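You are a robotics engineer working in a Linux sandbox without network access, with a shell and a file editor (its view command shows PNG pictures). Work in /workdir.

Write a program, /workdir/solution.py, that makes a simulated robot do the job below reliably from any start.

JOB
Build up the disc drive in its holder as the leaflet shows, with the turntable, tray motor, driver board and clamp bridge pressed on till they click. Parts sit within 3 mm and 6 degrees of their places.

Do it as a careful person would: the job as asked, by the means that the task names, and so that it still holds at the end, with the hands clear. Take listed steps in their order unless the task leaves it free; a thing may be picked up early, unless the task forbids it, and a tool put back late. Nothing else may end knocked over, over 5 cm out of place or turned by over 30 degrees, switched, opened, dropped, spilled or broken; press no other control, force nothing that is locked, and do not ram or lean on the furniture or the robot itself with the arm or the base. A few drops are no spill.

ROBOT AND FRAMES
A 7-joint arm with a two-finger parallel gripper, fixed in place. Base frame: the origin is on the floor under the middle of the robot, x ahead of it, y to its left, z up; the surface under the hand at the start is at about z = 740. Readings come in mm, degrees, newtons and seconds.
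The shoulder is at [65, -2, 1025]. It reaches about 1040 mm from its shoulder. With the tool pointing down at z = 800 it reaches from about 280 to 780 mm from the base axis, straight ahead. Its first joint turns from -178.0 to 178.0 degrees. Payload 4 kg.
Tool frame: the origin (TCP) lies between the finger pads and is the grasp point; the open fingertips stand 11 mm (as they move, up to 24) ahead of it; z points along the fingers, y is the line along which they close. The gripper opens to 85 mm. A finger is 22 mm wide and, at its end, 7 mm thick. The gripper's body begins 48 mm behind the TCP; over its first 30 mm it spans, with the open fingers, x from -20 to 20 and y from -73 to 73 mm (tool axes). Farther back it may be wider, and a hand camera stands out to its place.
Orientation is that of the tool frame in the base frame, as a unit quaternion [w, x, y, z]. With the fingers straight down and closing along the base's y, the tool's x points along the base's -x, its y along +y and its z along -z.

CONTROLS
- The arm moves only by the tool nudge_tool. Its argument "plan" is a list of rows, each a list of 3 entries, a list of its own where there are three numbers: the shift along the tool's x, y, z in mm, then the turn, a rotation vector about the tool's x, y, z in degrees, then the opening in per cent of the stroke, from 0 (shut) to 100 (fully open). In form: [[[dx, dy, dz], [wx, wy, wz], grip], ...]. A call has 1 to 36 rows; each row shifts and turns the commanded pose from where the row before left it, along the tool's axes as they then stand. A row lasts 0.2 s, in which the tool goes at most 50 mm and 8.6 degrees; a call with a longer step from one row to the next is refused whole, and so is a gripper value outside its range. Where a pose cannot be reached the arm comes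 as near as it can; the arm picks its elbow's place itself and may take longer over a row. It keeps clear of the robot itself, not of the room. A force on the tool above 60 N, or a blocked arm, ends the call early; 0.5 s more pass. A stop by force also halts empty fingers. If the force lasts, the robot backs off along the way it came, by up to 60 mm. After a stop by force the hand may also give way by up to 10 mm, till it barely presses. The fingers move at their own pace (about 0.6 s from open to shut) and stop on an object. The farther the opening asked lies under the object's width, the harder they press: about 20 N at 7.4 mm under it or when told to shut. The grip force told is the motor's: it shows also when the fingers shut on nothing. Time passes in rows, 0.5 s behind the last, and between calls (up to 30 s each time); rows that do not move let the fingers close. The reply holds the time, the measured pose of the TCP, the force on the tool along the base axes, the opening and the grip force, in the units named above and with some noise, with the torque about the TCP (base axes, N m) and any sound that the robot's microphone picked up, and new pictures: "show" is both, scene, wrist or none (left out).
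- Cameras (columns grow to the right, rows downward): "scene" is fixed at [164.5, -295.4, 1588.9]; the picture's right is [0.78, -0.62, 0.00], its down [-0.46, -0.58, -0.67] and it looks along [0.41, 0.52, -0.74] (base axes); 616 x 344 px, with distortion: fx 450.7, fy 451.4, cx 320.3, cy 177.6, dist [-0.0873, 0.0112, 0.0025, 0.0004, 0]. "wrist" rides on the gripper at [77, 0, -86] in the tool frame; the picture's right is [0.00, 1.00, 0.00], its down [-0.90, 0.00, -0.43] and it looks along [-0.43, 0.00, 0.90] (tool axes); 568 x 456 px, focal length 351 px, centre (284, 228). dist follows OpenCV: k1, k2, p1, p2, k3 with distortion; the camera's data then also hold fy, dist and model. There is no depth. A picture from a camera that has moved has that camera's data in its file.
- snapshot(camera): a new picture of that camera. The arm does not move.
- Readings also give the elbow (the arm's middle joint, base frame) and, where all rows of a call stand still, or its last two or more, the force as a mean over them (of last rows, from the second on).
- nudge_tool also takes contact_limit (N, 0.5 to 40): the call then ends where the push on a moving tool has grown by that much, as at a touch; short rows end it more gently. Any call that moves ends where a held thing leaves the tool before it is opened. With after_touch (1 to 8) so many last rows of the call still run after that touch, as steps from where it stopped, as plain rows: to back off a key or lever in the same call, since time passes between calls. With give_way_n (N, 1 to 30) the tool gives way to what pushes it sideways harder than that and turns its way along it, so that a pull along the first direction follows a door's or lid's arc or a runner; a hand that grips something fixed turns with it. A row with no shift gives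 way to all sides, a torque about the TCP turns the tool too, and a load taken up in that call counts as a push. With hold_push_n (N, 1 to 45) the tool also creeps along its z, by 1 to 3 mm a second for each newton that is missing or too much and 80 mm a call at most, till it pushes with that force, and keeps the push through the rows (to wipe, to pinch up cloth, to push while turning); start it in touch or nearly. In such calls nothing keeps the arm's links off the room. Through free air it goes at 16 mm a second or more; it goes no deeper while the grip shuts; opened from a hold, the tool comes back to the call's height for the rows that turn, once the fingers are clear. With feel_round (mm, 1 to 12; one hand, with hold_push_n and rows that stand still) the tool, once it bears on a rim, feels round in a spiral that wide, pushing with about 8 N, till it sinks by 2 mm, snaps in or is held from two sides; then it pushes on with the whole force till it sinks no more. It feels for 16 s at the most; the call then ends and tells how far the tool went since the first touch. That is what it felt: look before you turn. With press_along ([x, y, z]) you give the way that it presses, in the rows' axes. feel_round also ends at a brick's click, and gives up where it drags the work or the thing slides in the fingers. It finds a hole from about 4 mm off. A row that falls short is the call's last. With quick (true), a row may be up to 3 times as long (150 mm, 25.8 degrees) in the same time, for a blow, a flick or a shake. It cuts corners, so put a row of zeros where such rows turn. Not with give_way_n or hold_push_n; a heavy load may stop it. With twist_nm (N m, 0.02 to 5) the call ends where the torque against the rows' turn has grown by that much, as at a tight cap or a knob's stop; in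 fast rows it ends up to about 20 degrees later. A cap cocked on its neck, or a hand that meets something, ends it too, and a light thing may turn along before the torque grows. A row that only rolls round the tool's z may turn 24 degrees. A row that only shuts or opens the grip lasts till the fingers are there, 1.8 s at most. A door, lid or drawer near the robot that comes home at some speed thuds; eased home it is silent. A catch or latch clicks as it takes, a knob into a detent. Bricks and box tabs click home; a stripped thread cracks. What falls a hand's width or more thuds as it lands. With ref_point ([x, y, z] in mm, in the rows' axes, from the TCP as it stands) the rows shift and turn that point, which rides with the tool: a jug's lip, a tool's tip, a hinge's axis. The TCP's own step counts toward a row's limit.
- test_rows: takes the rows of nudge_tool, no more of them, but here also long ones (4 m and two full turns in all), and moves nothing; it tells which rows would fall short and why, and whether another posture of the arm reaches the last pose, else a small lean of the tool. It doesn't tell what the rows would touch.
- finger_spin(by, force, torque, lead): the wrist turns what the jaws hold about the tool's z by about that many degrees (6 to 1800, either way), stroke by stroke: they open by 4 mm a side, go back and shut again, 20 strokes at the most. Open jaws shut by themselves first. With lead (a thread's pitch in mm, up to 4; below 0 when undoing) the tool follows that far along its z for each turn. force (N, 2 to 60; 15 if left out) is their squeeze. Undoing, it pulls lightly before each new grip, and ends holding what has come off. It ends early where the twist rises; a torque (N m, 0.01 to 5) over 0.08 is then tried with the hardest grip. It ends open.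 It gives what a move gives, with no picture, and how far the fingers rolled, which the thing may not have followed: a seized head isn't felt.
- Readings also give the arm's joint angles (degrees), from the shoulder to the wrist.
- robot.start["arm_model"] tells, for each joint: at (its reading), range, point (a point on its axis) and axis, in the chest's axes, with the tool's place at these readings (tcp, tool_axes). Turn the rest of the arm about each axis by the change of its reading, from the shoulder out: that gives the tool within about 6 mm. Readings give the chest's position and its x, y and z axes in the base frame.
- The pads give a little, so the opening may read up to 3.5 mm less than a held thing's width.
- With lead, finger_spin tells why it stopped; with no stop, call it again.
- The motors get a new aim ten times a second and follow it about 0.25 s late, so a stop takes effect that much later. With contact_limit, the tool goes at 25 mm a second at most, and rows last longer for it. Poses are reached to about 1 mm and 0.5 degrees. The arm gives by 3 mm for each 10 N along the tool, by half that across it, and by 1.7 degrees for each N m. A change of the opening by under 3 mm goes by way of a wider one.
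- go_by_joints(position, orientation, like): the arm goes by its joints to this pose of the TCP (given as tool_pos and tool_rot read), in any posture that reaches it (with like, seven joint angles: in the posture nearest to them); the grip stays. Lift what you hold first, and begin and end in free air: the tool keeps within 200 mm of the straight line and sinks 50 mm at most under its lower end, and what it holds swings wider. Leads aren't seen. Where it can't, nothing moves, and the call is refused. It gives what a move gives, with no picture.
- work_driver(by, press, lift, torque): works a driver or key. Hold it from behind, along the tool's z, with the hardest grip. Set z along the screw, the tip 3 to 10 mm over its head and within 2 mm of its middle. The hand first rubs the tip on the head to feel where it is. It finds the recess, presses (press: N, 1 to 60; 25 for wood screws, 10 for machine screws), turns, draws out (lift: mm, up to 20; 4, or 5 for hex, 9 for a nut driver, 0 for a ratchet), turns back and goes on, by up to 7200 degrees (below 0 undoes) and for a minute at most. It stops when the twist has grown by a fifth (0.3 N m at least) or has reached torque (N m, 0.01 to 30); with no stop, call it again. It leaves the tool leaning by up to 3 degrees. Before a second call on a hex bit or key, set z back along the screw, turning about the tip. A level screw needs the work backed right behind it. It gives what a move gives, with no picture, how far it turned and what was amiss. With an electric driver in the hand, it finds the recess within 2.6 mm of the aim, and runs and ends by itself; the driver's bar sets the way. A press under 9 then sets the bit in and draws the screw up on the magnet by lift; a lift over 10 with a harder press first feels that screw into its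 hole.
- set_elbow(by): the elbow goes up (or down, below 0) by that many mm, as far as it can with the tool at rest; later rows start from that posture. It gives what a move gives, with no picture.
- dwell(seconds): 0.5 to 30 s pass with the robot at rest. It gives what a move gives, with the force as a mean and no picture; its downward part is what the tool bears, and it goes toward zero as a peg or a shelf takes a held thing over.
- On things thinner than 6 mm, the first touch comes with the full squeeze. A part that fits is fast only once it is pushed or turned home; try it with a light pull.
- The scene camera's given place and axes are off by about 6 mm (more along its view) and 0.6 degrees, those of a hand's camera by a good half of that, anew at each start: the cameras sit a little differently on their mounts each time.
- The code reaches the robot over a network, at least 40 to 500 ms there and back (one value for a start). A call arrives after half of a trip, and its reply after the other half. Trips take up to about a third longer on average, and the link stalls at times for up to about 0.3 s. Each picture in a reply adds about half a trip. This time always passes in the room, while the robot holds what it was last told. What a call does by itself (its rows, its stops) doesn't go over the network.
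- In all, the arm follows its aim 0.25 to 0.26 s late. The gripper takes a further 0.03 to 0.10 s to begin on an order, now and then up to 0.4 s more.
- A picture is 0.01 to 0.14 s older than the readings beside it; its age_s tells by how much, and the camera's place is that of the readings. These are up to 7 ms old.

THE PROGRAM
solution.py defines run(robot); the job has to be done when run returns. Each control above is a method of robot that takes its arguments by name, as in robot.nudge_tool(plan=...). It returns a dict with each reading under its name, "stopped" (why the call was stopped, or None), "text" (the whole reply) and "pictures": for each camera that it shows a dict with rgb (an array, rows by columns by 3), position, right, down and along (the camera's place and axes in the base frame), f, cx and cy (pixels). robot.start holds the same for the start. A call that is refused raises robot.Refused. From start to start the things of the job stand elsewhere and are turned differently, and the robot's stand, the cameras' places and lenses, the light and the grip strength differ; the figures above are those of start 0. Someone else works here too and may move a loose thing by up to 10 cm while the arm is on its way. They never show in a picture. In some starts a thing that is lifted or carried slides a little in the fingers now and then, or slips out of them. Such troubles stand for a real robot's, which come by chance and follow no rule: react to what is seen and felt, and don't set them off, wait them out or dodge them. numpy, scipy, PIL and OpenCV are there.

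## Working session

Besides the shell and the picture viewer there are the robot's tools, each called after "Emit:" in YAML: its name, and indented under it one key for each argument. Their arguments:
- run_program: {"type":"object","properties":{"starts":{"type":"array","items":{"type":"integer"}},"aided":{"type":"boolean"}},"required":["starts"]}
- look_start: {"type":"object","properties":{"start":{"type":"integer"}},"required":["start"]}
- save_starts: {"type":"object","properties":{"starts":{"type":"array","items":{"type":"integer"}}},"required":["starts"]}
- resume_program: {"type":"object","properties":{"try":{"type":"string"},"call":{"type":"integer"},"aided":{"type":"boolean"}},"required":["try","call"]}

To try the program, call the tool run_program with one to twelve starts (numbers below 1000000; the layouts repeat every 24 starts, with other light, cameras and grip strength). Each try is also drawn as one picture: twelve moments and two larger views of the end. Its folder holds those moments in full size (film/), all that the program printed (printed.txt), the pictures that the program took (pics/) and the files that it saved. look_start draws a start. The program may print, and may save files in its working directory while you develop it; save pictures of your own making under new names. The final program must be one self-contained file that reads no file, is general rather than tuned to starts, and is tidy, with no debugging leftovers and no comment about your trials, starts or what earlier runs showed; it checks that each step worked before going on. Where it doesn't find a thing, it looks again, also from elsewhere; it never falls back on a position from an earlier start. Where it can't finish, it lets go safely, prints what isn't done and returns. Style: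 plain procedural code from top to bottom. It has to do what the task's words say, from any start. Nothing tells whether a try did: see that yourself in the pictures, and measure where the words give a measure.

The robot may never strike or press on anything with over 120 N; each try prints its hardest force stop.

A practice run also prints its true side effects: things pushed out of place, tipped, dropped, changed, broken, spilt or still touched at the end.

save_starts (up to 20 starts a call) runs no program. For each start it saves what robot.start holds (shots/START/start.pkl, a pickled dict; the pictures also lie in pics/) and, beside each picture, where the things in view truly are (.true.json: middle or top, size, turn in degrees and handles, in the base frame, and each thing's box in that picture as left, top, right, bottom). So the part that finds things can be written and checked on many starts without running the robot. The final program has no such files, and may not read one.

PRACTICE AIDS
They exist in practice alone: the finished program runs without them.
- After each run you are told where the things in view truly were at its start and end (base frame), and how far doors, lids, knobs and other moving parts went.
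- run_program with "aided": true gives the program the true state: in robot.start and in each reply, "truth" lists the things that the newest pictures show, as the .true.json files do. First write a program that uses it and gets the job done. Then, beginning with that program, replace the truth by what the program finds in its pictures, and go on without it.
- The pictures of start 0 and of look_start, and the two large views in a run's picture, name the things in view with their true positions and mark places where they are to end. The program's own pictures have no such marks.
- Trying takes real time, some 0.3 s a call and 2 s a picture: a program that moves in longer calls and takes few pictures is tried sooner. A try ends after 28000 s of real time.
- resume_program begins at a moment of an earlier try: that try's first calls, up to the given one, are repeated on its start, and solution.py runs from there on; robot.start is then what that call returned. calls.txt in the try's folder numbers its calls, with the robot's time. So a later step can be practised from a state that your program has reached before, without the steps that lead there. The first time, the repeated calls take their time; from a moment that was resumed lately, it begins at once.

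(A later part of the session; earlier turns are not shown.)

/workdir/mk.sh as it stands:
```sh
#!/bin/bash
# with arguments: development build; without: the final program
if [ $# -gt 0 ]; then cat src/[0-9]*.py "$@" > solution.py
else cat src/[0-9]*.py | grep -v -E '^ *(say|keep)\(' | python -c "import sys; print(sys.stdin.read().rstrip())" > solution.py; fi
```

```bash
cd /workdir; cat src/8_job*
```

```text
# ---------------------------------------------------------------- handling the parts

def holds_part(grip):
    return max(grip.width - 5, 1.5) < state.reading['finger_gap'] < grip.width + 5


def check_held(grip):
    if not holds_part(grip):
        raise Mishap('the %s is not between the fingers' % grip.kind.name)


def let_go(spare=RELEASE_SPARE):
    """Opens the fingers a little and draws them up."""
    move(gap=state.reading['finger_gap'] + 2 * spare, rest=4)
    move(shifted(state.tool, UP * 30), shift=8, rest=1, picture=True)


def pad_axes(grip):
    """Axes between the pads: y is the closing line, and z points as nearly down as it can."""
    y = state.tool[:3, 1]
    x = unit(np.cross(UP, y))
    return pose(apply(state.tool, grip.at), np.c_[x, y, np.cross(x, y)])


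def fit_in_hand(grip, T, view, sideways):
    """Fits the held part to a view; it may be off by `sideways` along the pads, and by little else."""
    slack = (sideways, 0.3, 0.05, 0.3 + abs(grip.roll), 0.3, 0.5)
    fitted = fit(grip.kind.model, T, [view], (4, 3, 2, 1.5), slack, pad_axes(grip))
    keep('hand', grip=inv(state.tool) @ fitted, kind=grip.kind.name)
    say('in hand', state.reading['finger_gap'], edge_support(grip.kind.model, fitted, view)[0], (inv(pad_axes(grip)) @ fitted @ inv(state.tool @ grip.in_hand) @ pad_axes(grip))[:3, 3])
    grip.in_hand = inv(state.tool) @ fitted


def allow_for_slide(grip):
    """Looks whether the held part has slid down in the fingers, and by how much."""
    thing, view, T = grip.kind, take_view(True), state.tool @ grip.in_hand
    poses = [shifted(T, slide * pad_axes(grip)[:3, 2]) for slide in np.arange(-1, 8.1, 0.5)]
    scores = [edge_support(thing.model, T, view)[0] * (colour_match(thing, T, view, ()) + 0.1) for T in poses]
    if not grip.flat and max(scores) > 1.25 * max(scores[:5]):
        say('NOTE slid', np.argmax(scores) / 2 - 1, max(scores) / max(scores[:5]))
        T = poses[np.argmax(scores)]
    fit_in_hand(grip, T, view, 0.05)


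def check_unmoved(part):
    """Raises a mishap, once for each place, if the last picture does not show a part where it was seen."""
    seen = agreement(part.kind, part.T, [take_view()], state.covers)
    say('before grip', seen)
    keep('before', kind=part.kind.name, T=part.T)
    if seen < 0.2 * part.score and not any(norm(middle_of(part) - point) < 2 for point in state.doubted):
        state.doubted.append(middle_of(part))
        raise Mishap('the %s is no longer where it was seen' % part.kind.name)


def pick(part, grip):
    """Grips a part and lifts it. At the deck, the pads have to pass between its blocks."""
    T, up = grip.start, part.T[:3, 2] if grip.kind is DECK else UP
    back = unit(up - T[:3, 1] * (up @ T[:3, 1]))
    travel(shifted(T, back * 26), gap=grip.width + 2 * grip.spare, rest=2, picture=True)
    check_unmoved(part)
    state.failed_grips.append(T)
    move(shifted(T, back * 16), shift=10)
    settle(shifted(T, back * 16))
    touched = not move(shifted(T, -back * 4 * grip.flat), shift=4, contact_limit=3)
    say('down', touched, state.tool[:3, 3] - T[:3, 3])
    if (state.tool[:3, 3] - T[:3, 3]) @ back > 2.2:
        move(shifted(state.tool, back * 25), shift=8)
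        raise Mishap('the fingers met something on the way down')
    if touched and grip.flat:
        press(4, 1)
    move(gap=0, rest=4, picture=True)
    say('shut', state.reading['finger_gap'], state.reading['force'])
    check_held(grip)
    grip.in_hand[:3, 3] += [1, 0, 1] * apply(inv(state.tool), T[:3, 3])
    fit_in_hand(grip, state.tool @ grip.in_hand, take_view(True), 0.05 if grip.flat else 0.7)
    move(shifted(state.tool, UP * 30), shift=6)
    check_held(grip)
    state.failed_grips.pop()


def carry(grip, over):
    """Takes the held part to over where it is to end: low and slowly, so that it does not tumble if it slips."""
    goal = shifted(grip.end @ inv(grip.in_hand), UP * over)
    points = np.vstack([apply(grip.in_hand, grip.kind.model.points), hand_points(grip.width, grip.width)])
    hanging = max(-(points @ T[2, :3]).min() for T in (state.tool, goal))
    travel(goal, CARRY_CLEARANCE + hanging, shift=20, rest=1, picture=True)
    check_held(grip)
    allow_for_slide(grip)


def set_down(grip):
    """Sets the held part down outside the drive and lets go."""
    carry(grip, 18)
    T = grip.end @ inv(grip.in_hand)
    move(shifted(T, -UP * 4), shift=3, contact_limit=3)
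    say('aside', state.tool[:3, 3] - T[:3, 3])
    let_go(6)


def give_up_hold():
    """Lowers whatever is still held until it rests, and lets go."""
    if state.gap == 0 and state.reading['finger_gap'] > 1.5:
        move(shifted(state.tool, UP * (state.table_z - state.tool[2, 3])), shift=5, contact_limit=3)
    let_go()


def clicked():
    """Whether the last sound was that of a catch taking."""
    return state.sounds[-1:] == ['snap']


def insert(step, grip):
    """Lowers the held part into its seat, feeling for the way in; gives how far it stays over the seat."""
    T = grip.end @ inv(grip.in_hand)
    move(shifted(T, UP * (step.entry + 2)), shift=5)
    settle(shifted(T, UP * (step.entry + 2)))
    state.sounds.append('start')
    move(shifted(T, -UP * 3), shift=3, contact_limit=4)
    say('lowered', state.tool[:3, 3] - T[:3, 3], state.reading['force'])
    for force, options in ((6, {}), (8, {'feel_round': 3})):
        check_held(grip)
        if clicked() or state.tool[2, 3] - T[2, 3] < (2.5 if step.clicks else 1.2):
            break
        press(force, 2, **options)
        say('pushed', force, state.tool[:3, 3] - T[:3, 3], state.reading['force'])
    if norm(state.reading['force']) > 7:
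        press(3, 2)
    return 0.0 if clicked() else state.tool[2, 3] - T[2, 3]


def build_in(step, grip):
    """Carries the held part to its seat, puts it in and lets go; gives how far it stayed over the seat.

    After a miss it tries anew. A part that is stuck on its pin is not pulled: the frame would come with it.
    """
    for _ in range(3):
        carry(grip, step.entry + 14)
        left = insert(step, grip)
        if left < max(1.7 if step.kind is ROD else 2.7, step.entry - 4):
            let_go()
            return left
        move(shifted(state.tool, UP * (step.entry + 6)), shift=4)
    raise Mishap('the %s would not go in' % step.kind.name)


def press_home(step, left=0.0):
    """Presses on a part with the fingertips, harder each time, until it clicks or is down. They straddle a pin."""
    seat, gap = seat_of(step), 6 * (step.entry > 12)
    top = np.r_[apply(seat, step.kind.holds[0].at)[:2], apply(seat, step.kind.model.corners)[:, 2].max()]
    turns = [tool_turn(heading(state.frame.T[:3, 0]) + psi, pitch) for psi in (0, 180, 90, 270) for pitch in (0, 8, 16)]
    obstacles = widened(state.ground.heights)
    T = min((pose(top + UP - R[:, 2] * fingertip(gap), R) for R in turns),
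            key=lambda T: stance_cost(T, obstacles, gap, 0, np.inf) + 5 * norm(T[:2, 2]))
    travel(shifted(T, UP * (left + 20)), gap=gap, rest=3)
    move(shifted(T, UP * (left + 6)), shift=5)
    settle(shifted(T, UP * (left + 6)))
    state.sounds.append('start')
    for force in (5, 10, 20):
        move(shifted(T, -UP * 18), shift=2, contact_limit=force)
        say('pressed', force, state.tool[:3, 3] - T[:3, 3])
        if clicked() if step.clicks else state.tool[2, 3] < T[2, 3]:
            break
    move(shifted(T, UP * 30), shift=6, rest=1, picture=True)


def is_in_seat(step, T):
    """Whether a part in this pose sits well within what the job allows."""
    thing, seat = step.kind, seat_of(step)
    off = apply(T, thing.model.middle) - apply(seat, thing.model.middle)
    turns = range(0, 360, 2) if thing.turns is ROUND else thing.turns
    return norm(off * [1, 1, 0.7]) < 2.5 and any(is_near(A @ pose(R=rot(z=turn)), seat, np.inf, 5)
                                                 for A in both_ways(thing, T) for turn in turns)


def rod_ends_show(seat, views):
    """Whether a bright rod's end shows in each of the two black blocks of a seat."""
    across = np.arange(-4.5, 4.6, 0.5)
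    for end in ((2, 3, 4), (56, 57, 58)):
        points = apply(seat, [[(x, 0, z) for z in end] for x in across]) + 1.8 * UP
        lights = [shades(sample(view.image, project(view, points)))[..., 2].mean(1) for view in views]
        if all(light[7:12].max() - max(light[:5].min(), light[-5:].min()) < 0.7 for light in lights):
            return False
    return True


def looks_seated(step):
    """Looks at the part just let go from two sides, and says whether it lies in its seat."""
    thing, seat = step.kind, seat_of(step)
    middle, views = apply(seat, thing.model.middle), [take_view()]
    keep('released', kind=thing.name, T=seat)
    psi = split_turn(state.tool)[0]
    poses = [camera_at(middle, 170, psi + side, pitch) for pitch in (8, 20, -8) for side in (70, -70)]
    views.append(view_from(min(poses, key=lambda T: (grazes(T), not reachable(T), abs(last_joint(T)) > 100))))
    keep('seat', kind=thing.name, T=seat)
    if thing is ROD:
        say('seated', rod_ends_show(seat, views))
        return rod_ends_show(seat, views)
    T = fit(thing.model, seat, views, (5, 4, 3, 2, 1.5), (2, 2, 2, 1, 1, 2), covers=state.covers)
    support = np.mean([edge_support(thing.model, T, view, state.covers)[0] for view in views])
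    say('seated', support, agreement(thing, T, views, state.covers), (apply(T, thing.model.middle) - middle) @ state.frame.T[:3, :3], rotvec(T[:3, :3] @ seat[:3, :3].T))
    return support > 0.4 and is_in_seat(step, T)


def make_sure(step, left):
    """Checks a part that has been put in, and presses it home if it stands high or has not clicked."""
    seated = looks_seated(step)
    if (step.clicks and not clicked()) if seated else left > 1.7:
        press_home(step, left)
        seated = looks_seated(step)
    if not seated:
        raise Mishap('the %s is not seen in its seat' % step.kind.name)
    if step.clicks and not clicked():
        raise Mishap('the %s did not click' % step.kind.name)


def recover(part, grip):
    """After a mishap: puts down whatever is still held. Gives the point near which the part should be."""
    if grip and state.gap == 0:
        move(rest=3)
        if holds_part(grip):
            spot = end_aside(grip.kind, grip.width, inv(grip.in_hand), widened(state.ground.heights))[1]
            grip.end = part.T if spot is None or grip.kind is DRIVER_BOARD else spot
            with suppress(Mishap):
                set_down(grip)
    point = np.r_[apply(state.tool, UP * fingertip(state.gap))[:2], state.table_z + 8]
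    give_up_hold()
    return point


def install(step):
    """Does one step of the leaflet, and goes at it anew after a mishap."""
    hint, state.failed_grips, state.doubted, state.mishaps = None, [], [], 0
    state.frame_views = view_frame() if step.kind in BLEND_IN else []
    for _ in range(12):
        part = grip = None
        try:
            raise_elbow()
            part = locate(step.kind, hint)
            if not step.clicks and is_in_seat(step, part.T):
                return
            grip = choose_grip(step.kind, part, seat_of(step))
            if grip is None:
                raise Trouble('the %s cannot be reached' % step.kind.name)
            say(step.kind.name, part.score, middle_of(part), 'tilt', tilt_of(part.kind, part.T), 'cost', grip.cost, grip.to_seat, grip.width, grip.spare, grip.roll, split_turn(grip.start), split_turn(grip.end @ inv(grip.in_hand)))
            pick(part, grip)
            if not grip.to_seat:
                set_down(grip)
                hint = state.free_spot
                continue
            return make_sure(step, build_in(step, grip))
        except Mishap as mishap:
            say('MISHAP', mishap)
            print('Trying again:', mishap)
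            state.mishaps += 1
            hint = recover(part, grip)
    raise Trouble('the %s could not be put in' % step.kind.name)


def secure_catches(done):
    """Presses once more on the parts that have clicked in before and can still be got at."""
    covered = any(step.kind is BRIDGE for step in done)
    for step in done[:-1]:
        if step.clicks and not (covered and step.kind is TURNTABLE):
            press_home(step)


def begin(robot):
    state.robot, state.gap, state.table_z = robot, STROKE, 740.0
    state.sounds, state.placed, state.offsets, state.leaflet = [], [], [], []
    note(robot.start)
    map_table()
    say('frame', state.frame.T[:3, 3], heading(state.frame.T[:3, 0]), len(state.boards), 'spot', state.free_spot)


def steps_left():
    return STEPS[len(state.placed):]


def run(robot):
    try:
        begin(robot)
        for step in steps_left():
            state.sounds = []
            install(step)
            state.placed.append(Record(kind=step.kind, T=seat_of(step)))
            state.covers.append(state.placed[-1])
            add_to_ground(state.placed[-1])
            if state.sounds.count('snap') - state.sounds.count('pop') < step.clicks:
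                secure_catches(STEPS[:len(state.placed)])
        print('The drive is built up.')
    except (Trouble, Mishap, robot.Refused) as trouble:
        say('TROUBLE', trouble)
        print('Stopped, because %s. Not built in: %s.'
              % (trouble, ', '.join(step.kind.name for step in steps_left()) or 'nothing'))
    give_up_hold()
    move(at_travel_height(state.tool))
```

```bash
cd /workdir; sh mk.sh dbg.py x2.py; cat resume.txt; python -c "import ast;ast.parse(open('solution.py').read())"; cat dbg.py; ls runs | tail -12
```

```text
/workdir/runs/018_start17/ck_133.pkl


import pickle, time, os, traceback, glob
np.set_printoptions(precision=2, suppress=True, linewidth=200)
LOG = []
OUT = open('say.txt', 'w')
CALLS = [0]
def _f(v):
    if isinstance(v, (float, np.floating)): return '%.2f' % v
    if isinstance(v, tuple): return '(' + ' '.join(map(_f, v)) + ')'
    return str(v)
def say(*a):
    print('%d:%.0f/%.0f' % (CALLS[0], state.reading['time'], time.process_time()), *map(_f, a), file=OUT, flush=True)
def keep(tag, **more):
    r = state.reading
    d = {k: v for k, v in r.items() if k != 'pictures'}
    if 'wrist' in (r.get('pictures') or {}):
        d['cam'] = dict(r['pictures']['wrist']); d['cam']['rgb'] = np.asarray(d['cam']['rgb'], np.uint8)
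    if LOG and LOG[-1]['time'] == d['time'] and LOG[-1]['tag'] == 'view': LOG.pop()
    d.update(tag=tag, tool=state.tool, call=CALLS[0], **pickle.loads(pickle.dumps(more))); LOG.append(d)
_view_from = view_from
def view_from(T):
    v = _view_from(T); keep('view'); return v
_note = note
_KNOWN = ('time', 'tool_', 'force', 'moment', 'finger_', 'joint', 'elbow', 'chest', 'truth', 'mean force')
def note(reading):
    _note(reading); CALLS[0] += 1
    odd = [l[:90] for l in reading['text'].split('\n') if l and not l.startswith(_KNOWN) and not l.startswith('stops so far') and 'as much as was asked' not in l and not ('out of reach' in l and l.endswith('row 1'))]
    if odd: say('   >>', *odd)
_KINDS = {k.name: k for k in [s.kind for s in STEPS] + [FRAME, GREY_BOARD, DARK_BOARD, LEAFLET]}
class _P(pickle.Pickler):
    def persistent_id(self, o):
        if isinstance(o, Record) and hasattr(o, 'holds'): return ('kind', o.name)
        if isinstance(o, Record) and hasattr(o, 'focal'):
            return ('view', dict(given=o.given, focal=o.focal, centre=o.centre, clear=np.packbits(o.clear), image=np.uint8(o.image + 0.5)))
        if o is state.robot or o is state.reading: return ('none', None)
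class _U(pickle.Unpickler):
    def persistent_load(self, p):
        if p[0] == 'kind': return _KINDS[p[1]]
        if p[0] == 'view':
            v = Record(**p[1], shades=None, maps={}, shows_change=False); v.image = np.float32(v.image); v.clear = np.unpackbits(v.clear).reshape(v.image.shape[:2])
            v.edges = (edge_field(v.image) * v.clear).astype(np.complex64); return v
def checkpoint():
    d = dict(vars(state)); d['ground'] = np.float32(state.ground.heights), np.float32(state.ground.tall); d['calls'] = CALLS[0]
    _P(open('ck_%d.pkl' % CALLS[0], 'wb')).dump(d); say('---- checkpoint', len(state.placed))
_install = install
def install(step):
    checkpoint(); return _install(step)
_begin = begin
def begin(robot):
    if robot.start['time'] < 1:
        CALLS[0] = -1
        return _begin(robot)
    d = _U(open(open('/workdir/resume.txt').read().strip(), 'rb')).load(); vars(state).update(d)
    state.robot = robot; state.sounds = []; _note(robot.start); CALLS[0] = d['calls']
    state.ground = bare_ground(); state.ground.heights, state.ground.tall = np.float64(d['ground']); add_to_ground(state.frame)
_ONLY = open('/workdir/only.txt').read().split() if os.path.exists('/workdir/only.txt') else []
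_ALL = STEPS
if _ONLY: STEPS = [STEPS[int(i)] for i in _ONLY]
_run = run
def run(robot):
    try:
        _run(robot); view_from(camera_over(state.frame.T[:3, 3], 230))
    except Exception:
        traceback.print_exc(file=OUT); print(traceback.format_exc()[-300:])
    OUT.flush()
    pickle.dump((LOG, dict(mount=state.mount, offset=state.offset, table_z=state.table_z, shade=state.table_shade, frame=state.frame.T, leaflet=[l.T for l in state.leaflet],
                           tall=np.float16(state.ground.tall[::4, ::4]), boards=[(b.kind.name, b.T) for b in state.boards])), open('log.pkl', 'wb'))
_locate = locate
def locate(thing, hint):
    part = _locate(thing, hint)
    keep('found', kind=thing.name, T=part.T)
    same = [t for t in state.reading.get('truth') or [] if t['name'] == thing.name]
    if same:
        t = min(same, key=lambda t: norm(middle_of(part) - t['centre']))
        say('truth', middle_of(part) - t['centre'], 'tilt', t.get('tilt'), 'seen', angle_between(part.T[:3, 2], UP))
    return part
020_start36
020_start41
021_start10
021_start19
021_start3
021_start6
022_start11
022_start2
022_start5
022_start7
023_start11
023_start2
```

Emit:
run_program:
  starts: [2,5,7,11]
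  aided: true

```text
start 2: the program ran to its end; ended at 1364 s after 461 calls; force stops 0; side effects: none; picture: runs/024_start2/film.png
truly, at the start (base frame, mm): orange damper middle [653.0, -40.0, 753.0], turned -48.0 degrees; orange damper middle [711.0, -192.0, 745.0], turned -39.0 degrees; blue damper middle [421.0, 61.0, 745.0], turned -159.0 degrees; blue damper middle [593.0, 6.0, 753.0], turned -164.0 degrees; motor deck middle [481.0, 402.0, 761.0], turned 118.0 degrees; guide rod middle [541.0, -174.0, 747.0], turned -12.0 degrees; guide rod middle [564.0, -78.0, 750.0], turned 99.0 degrees; laser sled middle [741.0, 157.0, 748.0], turned 108.0 degrees; large gear middle [434.0, 133.0, 746.0], turned 4.0 degrees; double gear middle [418.0, -101.0, 749.0], turned 97.0 degrees; disc clamper middle [438.0, -22.0, 749.0], turned -59.0 degrees; turntable middle [528.0, 52.0, 746.0], turned -95.0 degrees; tray motor middle [627.0, 25.0, 757.0], turned -176.0 degrees; driver board middle [708.0, -116.0, 762.0], turned -88.0 degrees; clamp bridge middle [609.0, 397.0, 762.0], turned -64.0 degrees; red plug middle [475.0, -256.0, 746.0], turned 90.0 degrees
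truly, at the end (base frame, mm): motor deck middle [593.0, 151.0, 768.0], turned -89.0 degrees; guide rod middle [601.0, 109.0, 750.0], turned 114.0 degrees; guide rod middle [613.0, 168.0, 767.0], turned -90.0 degrees; laser sled middle [741.0, 157.0, 748.0], turned 108.0 degrees; large gear middle [434.0, 133.0, 746.0], turned 4.0 degrees; double gear middle [418.0, -101.0, 749.0], turned 97.0 degrees; disc clamper middle [438.0, -22.0, 749.0], turned -59.0 degrees; turntable middle [528.0, 52.0, 746.0], turned -95.0 degrees; tray motor middle [627.0, 25.0, 757.0], turned -176.0 degrees; driver board middle [708.0, -116.0, 762.0], turned -88.0 degrees; clamp bridge middle [609.0, 397.0, 762.0], turned -64.0 degrees; drive frame middle [570.0, 151.0, 770.0], turned -90.0 degrees; parts board middle [621.0, -62.0, 751.0], turned -88.0 degrees; parts board middle [550.0, 369.0, 749.0], turned -64.0 degrees; disc drive leaflet middle [887.0, 164.0, 873.0], turned -91.0 degrees; white plug middle [516.0, -242.0, 746.0], turned 90.0 degrees
Trying again: test drop
Trying again: a move ended early (stopped in row 34: the held thing left the tool; the commanded pose is now the measured one)
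Trying again: test drop
Trying again: test drop
Trying again: a move ended early (stopped in row 9: the held thing left the tool; the commanded pose is now the measured one)
Trying again: test drop
Trying again: test drop
Trying again: test drop
Trying again: the guide rod is not between the fingers
Trying again: test drop
Stopped, because no guide rod was found. Not built in: guide rod, laser sled, turntable, large gear, tray motor, double gear, driver board, clamp bridge, disc clamper.

start 5: the program ran to its end; ended at 6798 s after 1962 calls; force stops 0; side effects: none; picture: runs/024_start5/film.png
truly, at the start (base frame, mm): orange damper middle [610.0, 52.0, 753.0], turned -98.0 degrees; orange damper middle [700.0, 246.0, 745.0], turned -90.0 degrees; blue damper middle [781.0, -95.0, 745.0], turned -11.0 degrees; blue damper middle [689.0, -80.0, 745.0], turned -23.0 degrees; motor deck middle [523.0, 430.0, 764.0], turned 166.0 degrees; guide rod middle [584.0, -118.0, 742.0], turned 137.0 degrees; guide rod middle [339.0, 98.0, 742.0], turned 40.0 degrees; laser sled middle [371.0, -59.0, 748.0], turned 119.0 degrees; large gear middle [336.0, 139.0, 746.0], turned -32.0 degrees; double gear middle [409.0, 122.0, 749.0], turned 164.0 degrees; disc clamper middle [655.0, 66.0, 757.0], turned -25.0 degrees; turntable middle [785.0, 7.0, 746.0], turned 152.0 degrees; tray motor middle [502.0, 157.0, 754.0], turned 63.0 degrees; driver board middle [686.0, 2.0, 762.0], turned -89.0 degrees; clamp bridge middle [630.0, 500.0, 762.0], turned -78.0 degrees; orange plug middle [598.0, -140.0, 746.0], turned 90.0 degrees
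truly, at the end (base frame, mm): motor deck middle [594.0, 250.0, 768.0], turned -90.0 degrees; guide rod middle [614.0, 266.0, 767.0], turned -90.0 degrees; guide rod middle [614.0, 232.0, 767.0], turned -90.0 degrees; laser sled middle [535.0, 162.0, 750.0], turned 1.0 degrees; large gear middle [512.0, 220.0, 754.0], turned -31.0 degrees; double gear middle [512.0, 247.0, 757.0], turned 32.0 degrees; disc clamper middle [566.0, 250.0, 795.0], turned 103.0 degrees; turntable middle [566.0, 250.0, 777.0], turned -67.0 degrees; tray motor middle [512.0, 269.0, 758.0], turned 2.0 degrees; driver board middle [512.0, 295.0, 762.0], turned -90.0 degrees; clamp bridge middle [566.0, 250.0, 792.0], turned -90.0 degrees; drive frame middle [570.0, 250.0, 770.0], turned -90.0 degrees; parts board middle [600.0, 57.0, 751.0], turned -89.0 degrees; parts board middle [566.0, 486.0, 749.0], turned -78.0 degrees; disc drive leaflet middle [850.0, 266.0, 873.0], turned -88.0 degrees; white plug middle [516.0, -142.0, 746.0], turned 90.0 degrees
Trying again: test drop
Trying again: test drop
Trying again: test drop
Trying again: the orange damper is no longer where it was seen
Trying again: test drop
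Trying again: the fingers met something on the way down
Trying again: the fingers met something on the way down
Trying again: the fingers met something on the way down
Trying again: the orange damper is not between the fingers
Trying again: the orange damper is not between the fingers
Trying again: test drop
Trying again: test drop
Trying again: test drop
Trying again: the guide rod is no longer where it was seen
Trying again: test drop
Trying again: the laser sled is not between the fingers
Trying again: the laser sled is not between the fingers
Trying again: the fingers met something on the way down
Trying again: the laser sled is no longer where it was seen
Trying again: the fingers met something on the way down
Trying again: the fingers met something on the way down
Trying again: the fingers met something on the way down
Trying again: the laser sled is not between the fingers
Trying again: the fingers met something on the way down
Trying again: the laser sled is no longer where it was seen
Trying again: the laser sled is not between the fingers
Trying again: test drop
Trying again: test drop
Trying again: test drop
Trying again: test drop
Trying again: the double gear is not between the fingers
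Trying again: test drop
Trying again: test drop
Trying again: the clamp bridge is not between the fingers
Trying again: the fingers met something on the way down
Trying again: the fingers met something on the way down
Trying again: the fingers met something on the way down
Trying again: the fingers met something on the way down
Trying again: the fingers met something on the way down
Trying again: the fingers met something on the way down
Trying again: the fingers met something on the way down
Trying again: the fingers met something on the way down
Trying again: the fingers met something on the way down
Trying again: test drop
The drive is built up.

start 7: the program ran to its end; ended at 4438 s after 1611 calls; force stops 0; side effects: none; picture: runs/024_start7/film.png
truly, at the start (base frame, mm): orange damper middle [441.0, -11.0, 745.0], turned -41.0 degrees; orange damper middle [618.0, -177.0, 745.0], turned 11.0 degrees; blue damper middle [655.0, -249.0, 745.0], turned -10.0 degrees; blue damper middle [789.0, -78.0, 745.0], turned 16.0 degrees; motor deck middle [533.0, 395.0, 764.0], turned 113.0 degrees; guide rod middle [752.0, 23.0, 742.0], turned -31.0 degrees; guide rod middle [544.0, -67.0, 750.0], turned 178.0 degrees; laser sled middle [415.0, 48.0, 748.0], turned 79.0 degrees; large gear middle [521.0, -154.0, 753.0], turned 29.0 degrees; double gear middle [368.0, 210.0, 749.0], turned 60.0 degrees; disc clamper middle [749.0, 157.0, 749.0], turned -68.0 degrees; turntable middle [522.0, 44.0, 752.0], turned -179.0 degrees; tray motor middle [697.0, 139.0, 750.0], turned -160.0 degrees; driver board middle [680.0, -112.0, 762.0], turned -90.0 degrees; clamp bridge middle [693.0, 347.0, 762.0], turned -91.0 degrees; parts board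 middle [595.0, -55.0, 751.0], turned -90.0 degrees
truly, at the end (base frame, mm): motor deck middle [594.0, 150.0, 768.0], turned -90.0 degrees; guide rod middle [614.0, 167.0, 767.0], turned -90.0 degrees; guide rod middle [614.0, 133.0, 767.0], turned -90.0 degrees; laser sled middle [420.0, 306.0, 763.0], turned 119.0 degrees; large gear middle [512.0, 120.0, 754.0], turned -43.0 degrees; double gear middle [373.0, 373.0, 751.0], turned -111.0 degrees; disc clamper middle [749.0, 158.0, 749.0], turned -68.0 degrees; turntable middle [566.0, 151.0, 777.0], turned 141.0 degrees; tray motor middle [512.0, 169.0, 758.0], turned -97.0 degrees; driver board middle [680.0, -112.0, 762.0], turned -90.0 degrees; clamp bridge middle [693.0, 347.0, 762.0], turned -91.0 degrees; drive frame middle [570.0, 150.0, 770.0], turned -90.0 degrees; parts board middle [595.0, -55.0, 751.0], turned -90.0 degrees; parts board middle [628.0, 348.0, 749.0], turned -91.0 degrees; white plug middle [516.0, -242.0, 746.0], turned 90.0 degrees; orange plug middle [598.0, -240.0, 746.0], turned 90.0 degrees
 it was seen
Trying again: test drop
Trying again: test drop
Trying again: the laser sled is not between the fingers
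Trying again: test drop
Trying again: the large gear is not between the fingers
Trying again: test drop
Trying again: test drop
Trying again: test drop
Trying again: a move ended early (out of reach)
Trying again: a move ended early (out of reach)
Trying again: a move ended early (out of reach)
Trying again: a move ended early (out of reach)
Trying again: a move ended early (out of reach)
Trying again: a move ended early (out of reach)
Trying again: a move ended early (out of reach)
Trying again: a move ended early (out of reach)
Trying again: a move ended early (out of reach)
Trying again: a move ended early (out of reach)
Trying again: a move ended early (out of reach)
Trying again: a move ended early (out of reach)
Trying again: a move ended early (out of reach)
Trying again: a move ended early (out of reach)
Trying again: a move ended early (out of reach)
Trying again: a move ended early (out of reach)
Trying again: a move ended early (out of reach)
Trying again: a move ended early (out of reach)
Trying again: a move ended early (out of reach)
Trying again: a move ended early (out of reach)
Trying again: a move ended early (out of reach)
Trying again: a move ended early (out of reach)
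Trying again: a move ended early (out of reach)
Trying again: a move ended early (out of reach)
Trying again: a move ended early (out of reach)
Trying again: a move ended early (out of reach)
Trying again: a move ended early (out of reach)
Trying again: a move ended early (out of reach)
Trying again: a move ended early (out of reach)
Trying again: a move ended early (out of reach)
Trying again: a move ended early (out of reach)
Trying again: a move ended early (out of reach)
Trying again: a move ended early (out of reach)
Trying again: a move ended early (out of reach)
Trying again: a move ended early (out of reach)
Trying again: a move ended early (out of reach)
Trying again: a move ended early (out of reach)
Trying again: a move ended early (out of reach)
Trying again: a move ended early (out of reach)
Trying again: a move ended early (out of reach)
Trying again: a move ended early (out of reach)
Trying again: a move ended early (out of reach)
Trying again: a move ended early (out of reach)
Trying again: a move ended early (out of reach)
Trying again: a move ended early (out of reach)
Trying again: a move ended early (out of reach)
The drive is built up.

start 11: the program ran to its end; ended at 1346 s after 502 calls; force stops 0; side effects: none; picture: runs/024_start11/film.png
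truly, at the start (base frame, mm): orange damper middle [787.0, -141.0, 745.0], turned 35.0 degrees; orange damper middle [791.0, 181.0, 745.0], turned -98.0 degrees; blue damper middle [492.0, 201.0, 745.0], turned 31.0 degrees; blue damper middle [534.0, 99.0, 749.0], turned 60.0 degrees; motor deck middle [540.0, 416.0, 767.0], turned 47.0 degrees; guide rod middle [536.0, -3.0, 750.0], turned -91.0 degrees; guide rod middle [600.0, -153.0, 742.0], turned 46.0 degrees; laser sled middle [616.0, -55.0, 755.0], turned -172.0 degrees; large gear middle [843.0, 36.0, 746.0], turned -130.0 degrees; double gear middle [713.0, -17.0, 757.0], turned 97.0 degrees; disc clamper middle [693.0, -123.0, 749.0], turned -15.0 degrees; turntable middle [637.0, 99.0, 751.0], turned -17.0 degrees; tray motor middle [528.0, -84.0, 757.0], turned -28.0 degrees; driver board middle [730.0, -62.0, 762.0], turned -90.0 degrees; clamp bridge middle [639.0, 378.0, 762.0], turned -123.0 degrees; red plug middle [525.0, -206.0, 746.0], turned 90.0 degrees
truly, at the end (base frame, mm): orange damper middle [600.0, 163.0, 753.0], turned -126.0 degrees; motor deck middle [644.0, 201.0, 768.0], turned -90.0 degrees; guide rod middle [536.0, -3.0, 750.0], turned -91.0 degrees; guide rod middle [653.0, 148.0, 750.0], turned 82.0 degrees; laser sled middle [616.0, -55.0, 755.0], turned -172.0 degrees; large gear middle [843.0, 36.0, 746.0], turned -130.0 degrees; double gear middle [713.0, -17.0, 757.0], turned 97.0 degrees; disc clamper middle [693.0, -123.0, 749.0], turned -15.0 degrees; turntable middle [637.0, 99.0, 751.0], turned -17.0 degrees; tray motor middle [528.0, -84.0, 757.0], turned -28.0 degrees; driver board middle [730.0, -62.0, 762.0], turned -90.0 degrees; clamp bridge middle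 [639.0, 378.0, 762.0], turned -123.0 degrees; drive frame middle [620.0, 201.0, 770.0], turned -90.0 degrees; parts board middle [645.0, -5.0, 751.0], turned -90.0 degrees; parts board middle [585.0, 414.0, 749.0], turned -123.0 degrees; white plug middle [566.0, -192.0, 746.0], turned 90.0 degrees
Trying again: test drop
Trying again: test drop
Trying again: the blue damper is not seen in its seat
Trying again: test drop
Trying again: test drop
Trying again: test drop
Trying again: test drop
Trying again: the guide rod is no longer where it was seen
Trying again: the fingers met something on the way down
Trying again: the fingers met something on the way down
Trying again: the fingers met something on the way down
Trying again: the fingers met something on the way down
Trying again: the fingers met something on the way down
Trying again: the fingers met something on the way down
Trying again: the fingers met something on the way down
Trying again: the fingers met something on the way down
Trying again: the fingers met something on the way down
Trying again: the fingers met something on the way down
Stopped, because the guide rod could not be put in. Not built in: guide rod, guide rod, laser sled, turntable, large gear, tray motor, double gear, driver board, clamp bridge, disc clamper.
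```

```bash
cd /workdir; ./sm2.sh 024
```

```text
== runs/024_start11
== runs/024_start2
53 damper s.57 (616,78,753) t90 TR d1 t90/90 c3 ASIDE l35>55 !62  tool; commanded pose is now measured one)
137 damper s.62 (407,111,747) t88 TR d1 t90/88 c5 ASIDE l7>45
149 damper s.75 (367,233,745) t0 TR d1 t180/0 c2 seat l8>8 dropped OUT
167 damper s.79 (462,191,745) t0 TR d0 t180/0 c2 seat l8>8 p-1 ok?0.72
205 damper s.79 (562,156,753) t0 TR d1 t0/0 c3 seat l8>8 !212  tool; commanded pose is now measured one)
257 damper s.84 (639,-19,753) t0 TR d1 t0/0 c2 seat l0>0 p18 p7 ok?0.75
278 deck s.74 (481,402,761) t12 TR d0 t13/12 c1 seat l12>0 dropped IN
296 deck s.72 (587,185,789) t33 TR d1 t33/33 c4 seat l33>0 ok?0.81
341 rod s.54 (564,-54,750) t0 TR d1 t180/90 c0 seat l0>0 dn-1 ok?True
366 rod s.46 (541,-174,748) t10 TR d1 t74/100 c0 seat l9>0 dn-0 EMPTY !374 guide rod is not between fingers
380 rod s.44 (546,-177,747) t8 TR d0 t111/98 c1 seat l8>0 dropped IN change 0.15 [525.64 210.23 750.02] !455 TROUBLE no guide rod was found !457 TROUBLE no guide rod was found
attempts 17 457:1355/375 TROUBLE no guide rod was found
== runs/024_start5
== runs/024_start7
57 damper s.65 (627,167,753) t0 TR d1 t180/0 c2 seat l8>8 ok?0.60
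130 damper s.76 (441,-12,745) t0 TR d1 t0/0 c3 seat l0>0 p2 p2 ok?0.63
180 damper s.55 (601,53,748) t87 TR d1 t90/93 c17 ASIDE l10>0
233 damper s.35 (408,311,747) t16 TR d1 t90/16 c0 ASIDE l16>0
249 damper s.59 (389,-186,748) t88 TR d1 t90/92 c3 ASIDE l13>45
283 damper s.73 (530,76,751) t0 TR d1 t0/0 c4 seat l0>0 !290 fingers met something on way down
295 damper s.72 (530,76,751) t0 TR d1 t0/0 c4 seat l0>0 p13 p0 ok?0.59
318 deck s.69 (534,395,764) t12 TR d1 t13/12 c1 seat l12>0 dn6 !325 fingers met something on way down
331 deck s.70 (534,395,764) t12 TR d1 t13/12 c1 seat l12>0 dn6 !338 fingers met something on way down
344 deck s.69 (534,395,764) t12 TR d1 t13/12 c5 seat l24>35 dropped IN
386 deck s.40 (583,233,786) t30 TR d1 t32/30 c4 seat l30>0 ok?0.74
409 rod s.93 (752,23,742) t0 TR d0 t0/90 c0 seat l0>0 dn-0 dropped IN change 0.61 [635.52 142.55 762.91]
431 rod s.61 (636,143,763) t0 TR d1 t0/90 c5 seat l16>16 !432 guide rod is no longer where it was seen change 0.60 [635.99 142.72 762.91]
462 rod s.50 (544,-67,750) t0 TR d0 t0/90 c2 seat l0>0 dn-1 dropped IN change 0.78 [604.15 111.82 762.94]
529 sled s.46 (441,84,750) t171 TR d3 t180/171 c14 ASIDE l46>45 change
637 sled s.36 (535,221,752) t180 TR d143 t90/180 c43 ASIDE l55>45 EMPTY !644 laser sled is not between fingers change !727 TROUBLE no laser sled was found
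735 turntable s.61 (522,44,753) t33 TR d1 t31/33 c1 ASIDE l25>8
749 turntable s.65 (359,385,746) t0 TR d1 t0/0 c0 seat l0>0 dropped IN change 0.42 [524.1 198.5 761.92]
798 gear s.61 (521,-154,754) t22 TR d1 t22/22 c0 ASIDE l22>0 EMPTY !805 large gear is not between fingers
812 gear s.63 (521,-154,753) t21 TR d1 t22/21 c0 ASIDE l21>0
846 gear s.65 (461,162,753) t22 TR d1 t23/22 c0 ASIDE l22>0
937 gear s.66 (428,184,750) t180 TR d1 t180/180 c17 ASIDE l35>55
951 gear s.60 (373,372,752) t51 TR d1 t51/51 c1 ASIDE l26>25 !957 a move ended early (out of reach)
963 gear s.56 (373,373,752) t51 TR d1 t51/51 c1 ASIDE l26>25 !969 a move ended early (out of reach)
975 gear s.59 (373,373,752) t51 TR d1 t51/51 c1 ASIDE l26>25 !981 a move ended early (out of reach)
987 gear s.54 (373,373,752) t51 TR d1 t51/51 c1 ASIDE l26>25 !993 a move ended early (out of reach)
999 gear s.59 (373,373,752) t51 TR d1 t51/51 c1 ASIDE l26>25 !1005 a move ended early (out of reach)
1011 gear s.60 (373,373,752) t51 TR d1 t51/51 c1 ASIDE l26>25 !1017 a move ended early (out of reach)
1023 gear s.59 (373,373,752) t51 TR d1 t51/51 c1 ASIDE l26>25 !1029 a move ended early (out of reach)
1035 gear s.55 (373,372,752) t51 TR d1 t51/51 c1 ASIDE l26>25 !1041 a move ended early (out of reach)
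1047 gear s.59 (373,372,752) t51 TR d1 t51/51 c1 ASIDE l26>25 !1053 a move ended early (out of reach)
1059 gear s.56 (373,373,752) t51 TR d1 t51/51 c1 ASIDE l26>25 !1065 a move ended early (out of reach) !1067 TROUBLE double gear could not be put in
1073 board s.53 (680,-113,762) t0 TR d1 t1/0 c0 seat l0>0 !1079 a move ended early (out of reach)
1088 board s.61 (680,-113,762) t0 TR d1 t1/0 c0 seat l0>0 !1094 a move ended early (out of reach)
1103 board s.65 (680,-113,762) t0 TR d1 t1/0 c0 seat l0>0 !1109 a move ended early (out of reach)
1118 board s.63 (680,-113,762) t0 TR d1 t1/0 c0 seat l0>0 !1124 a move ended early (out of reach)
1133 board s.63 (680,-113,762) t0 TR d1 t1/0 c0 seat l0>0 !1139 a move ended early (out of reach)
1148 board s.62 (680,-113,762) t0 TR d1 t1/0 c0 seat l0>0 !1154 a move ended early (out of reach)
1163 board s.62 (680,-113,762) t0 TR d1 t1/0 c0 seat l0>0 !1169 a move ended early (out of reach)
1178 board s.64 (680,-113,762) t0 TR d1 t1/0 c0 seat l0>0 !1184 a move ended early (out of reach)
1193 board s.63 (680,-113,762) t0 TR d1 t1/0 c0 seat l0>0 !1199 a move ended early (out of reach)
1208 board s.61 (680,-113,762) t0 TR d1 t1/0 c0 seat l0>0 !1214 a move ended early (out of reach)
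1223 board s.64 (680,-113,762) t0 TR d1 t1/0 c0 seat l0>0 !1229 a move ended early (out of reach)
1238 board s.63 (680,-113,762) t0 TR d1 t1/0 c0 seat l0>0 !1244 a move ended early (out of reach) !1246 TROUBLE driver board could not be put in P P P P P P
1269 bridge s.57 (694,347,764) t4 TR d2 t0/4 c1 seat l4>0 !1275 a move ended early (out of reach)
1284 bridge s.55 (693,347,763) t2 TR d1 t0/2 c1 seat l2>0 !1290 a move ended early (out of reach)
1299 bridge s.61 (693,347,763) t2 TR d1 t0/2 c1 seat l2>0 !1305 a move ended early (out of reach)
1314 bridge s.60 (694,347,763) t4 TR d2 t0/4 c1 seat l4>0 !1320 a move ended early (out of reach)
1329 bridge s.62 (693,347,763) t2 TR d1 t0/2 c0 seat l2>0 !1335 a move ended early (out of reach)
1344 bridge s.59 (693,347,763) t3 TR d1 t0/3 c1 seat l3>0 !1350 a move ended early (out of reach)
1359 bridge s.57 (693,347,763) t2 TR d1 t0/2 c1 seat l2>0 !1365 a move ended early (out of reach)
1374 bridge s.50 (693,347,763) t1 TR d1 t0/1 c0 seat l1>0 !1380 a move ended early (out of reach)
1389 bridge s.51 (694,347,764) t5 TR d2 t0/5 c1 seat l5>0 !1395 a move ended early (out of reach)
1404 bridge s.55 (694,347,763) t2 TR d1 t0/2 c1 seat l2>0 !1410 a move ended early (out of reach)
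1419 bridge s.48 (693,347,763) t3 TR d1 t0/3 c1 seat l3>0 !1425 a move ended early (out of reach)
1434 bridge s.56 (693,347,763) t2 TR d1 t0/2 c0 seat l2>0 !1440 a move ended early (out of reach) !1442 TROUBLE clamp bridge could not be put in P P P P P P
1465 clamper s.58 (749,157,750) t0 TR d1 t0/0 c1 seat l0>0 !1471 a move ended early (out of reach)
1477 clamper s.69 (749,158,750) t0 TR d1 t0/0 c1 seat l0>0 !1483 a move ended early (out of reach)
1489 clamper s.69 (749,157,750) t0 TR d1 t0/0 c1 seat l0>0 !1495 a move ended early (out of reach)
1501 clamper s.66 (749,157,750) t0 TR d1 t0/0 c1 seat l0>0 !1507 a move ended early (out of reach)
1513 clamper s.70 (749,157,750) t0 TR d1 t0/0 c1 seat l0>0 !1519 a move ended early (out of reach)
1525 clamper s.68 (749,157,750) t0 TR d1 t0/0 c1 seat l0>0 !1531 a move ended early (out of reach)
1537 clamper s.63 (749,157,750) t0 TR d1 t0/0 c1 seat l0>0 !1543 a move ended early (out of reach)
1549 clamper s.70 (749,157,750) t0 TR d1 t0/0 c1 seat l0>0 !1555 a move ended early (out of reach)
1561 clamper s.66 (749,157,750) t0 TR d1 t0/0 c1 seat l0>0 !1567 a move ended early (out of reach)
1573 clamper s.71 (749,157,750) t0 TR d1 t0/0 c1 seat l0>0 !1579 a move ended early (out of reach)
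1585 clamper s.70 (749,157,750) t0 TR d1 t0/0 c1 seat l0>0 !1591 a move ended early (out of reach)
1597 clamper s.65 (749,157,750) t0 TR d1 t0/0 c1 seat l0>0 !1603 a move ended early (out of reach) !1605 TROUBLE disc clamper could not be put in
attempts 82 1609:4435/2015 >> out of reach, approached as far Traceback (most recent call last):
  File "<stdin>", line 9, in <module>
TypeError: 'NoneType' object is not subscriptable
Traceback (most recent call last):
  File "<stdin>", line 9, in <module>
TypeError: 'NoneType' object is not subscriptable
```

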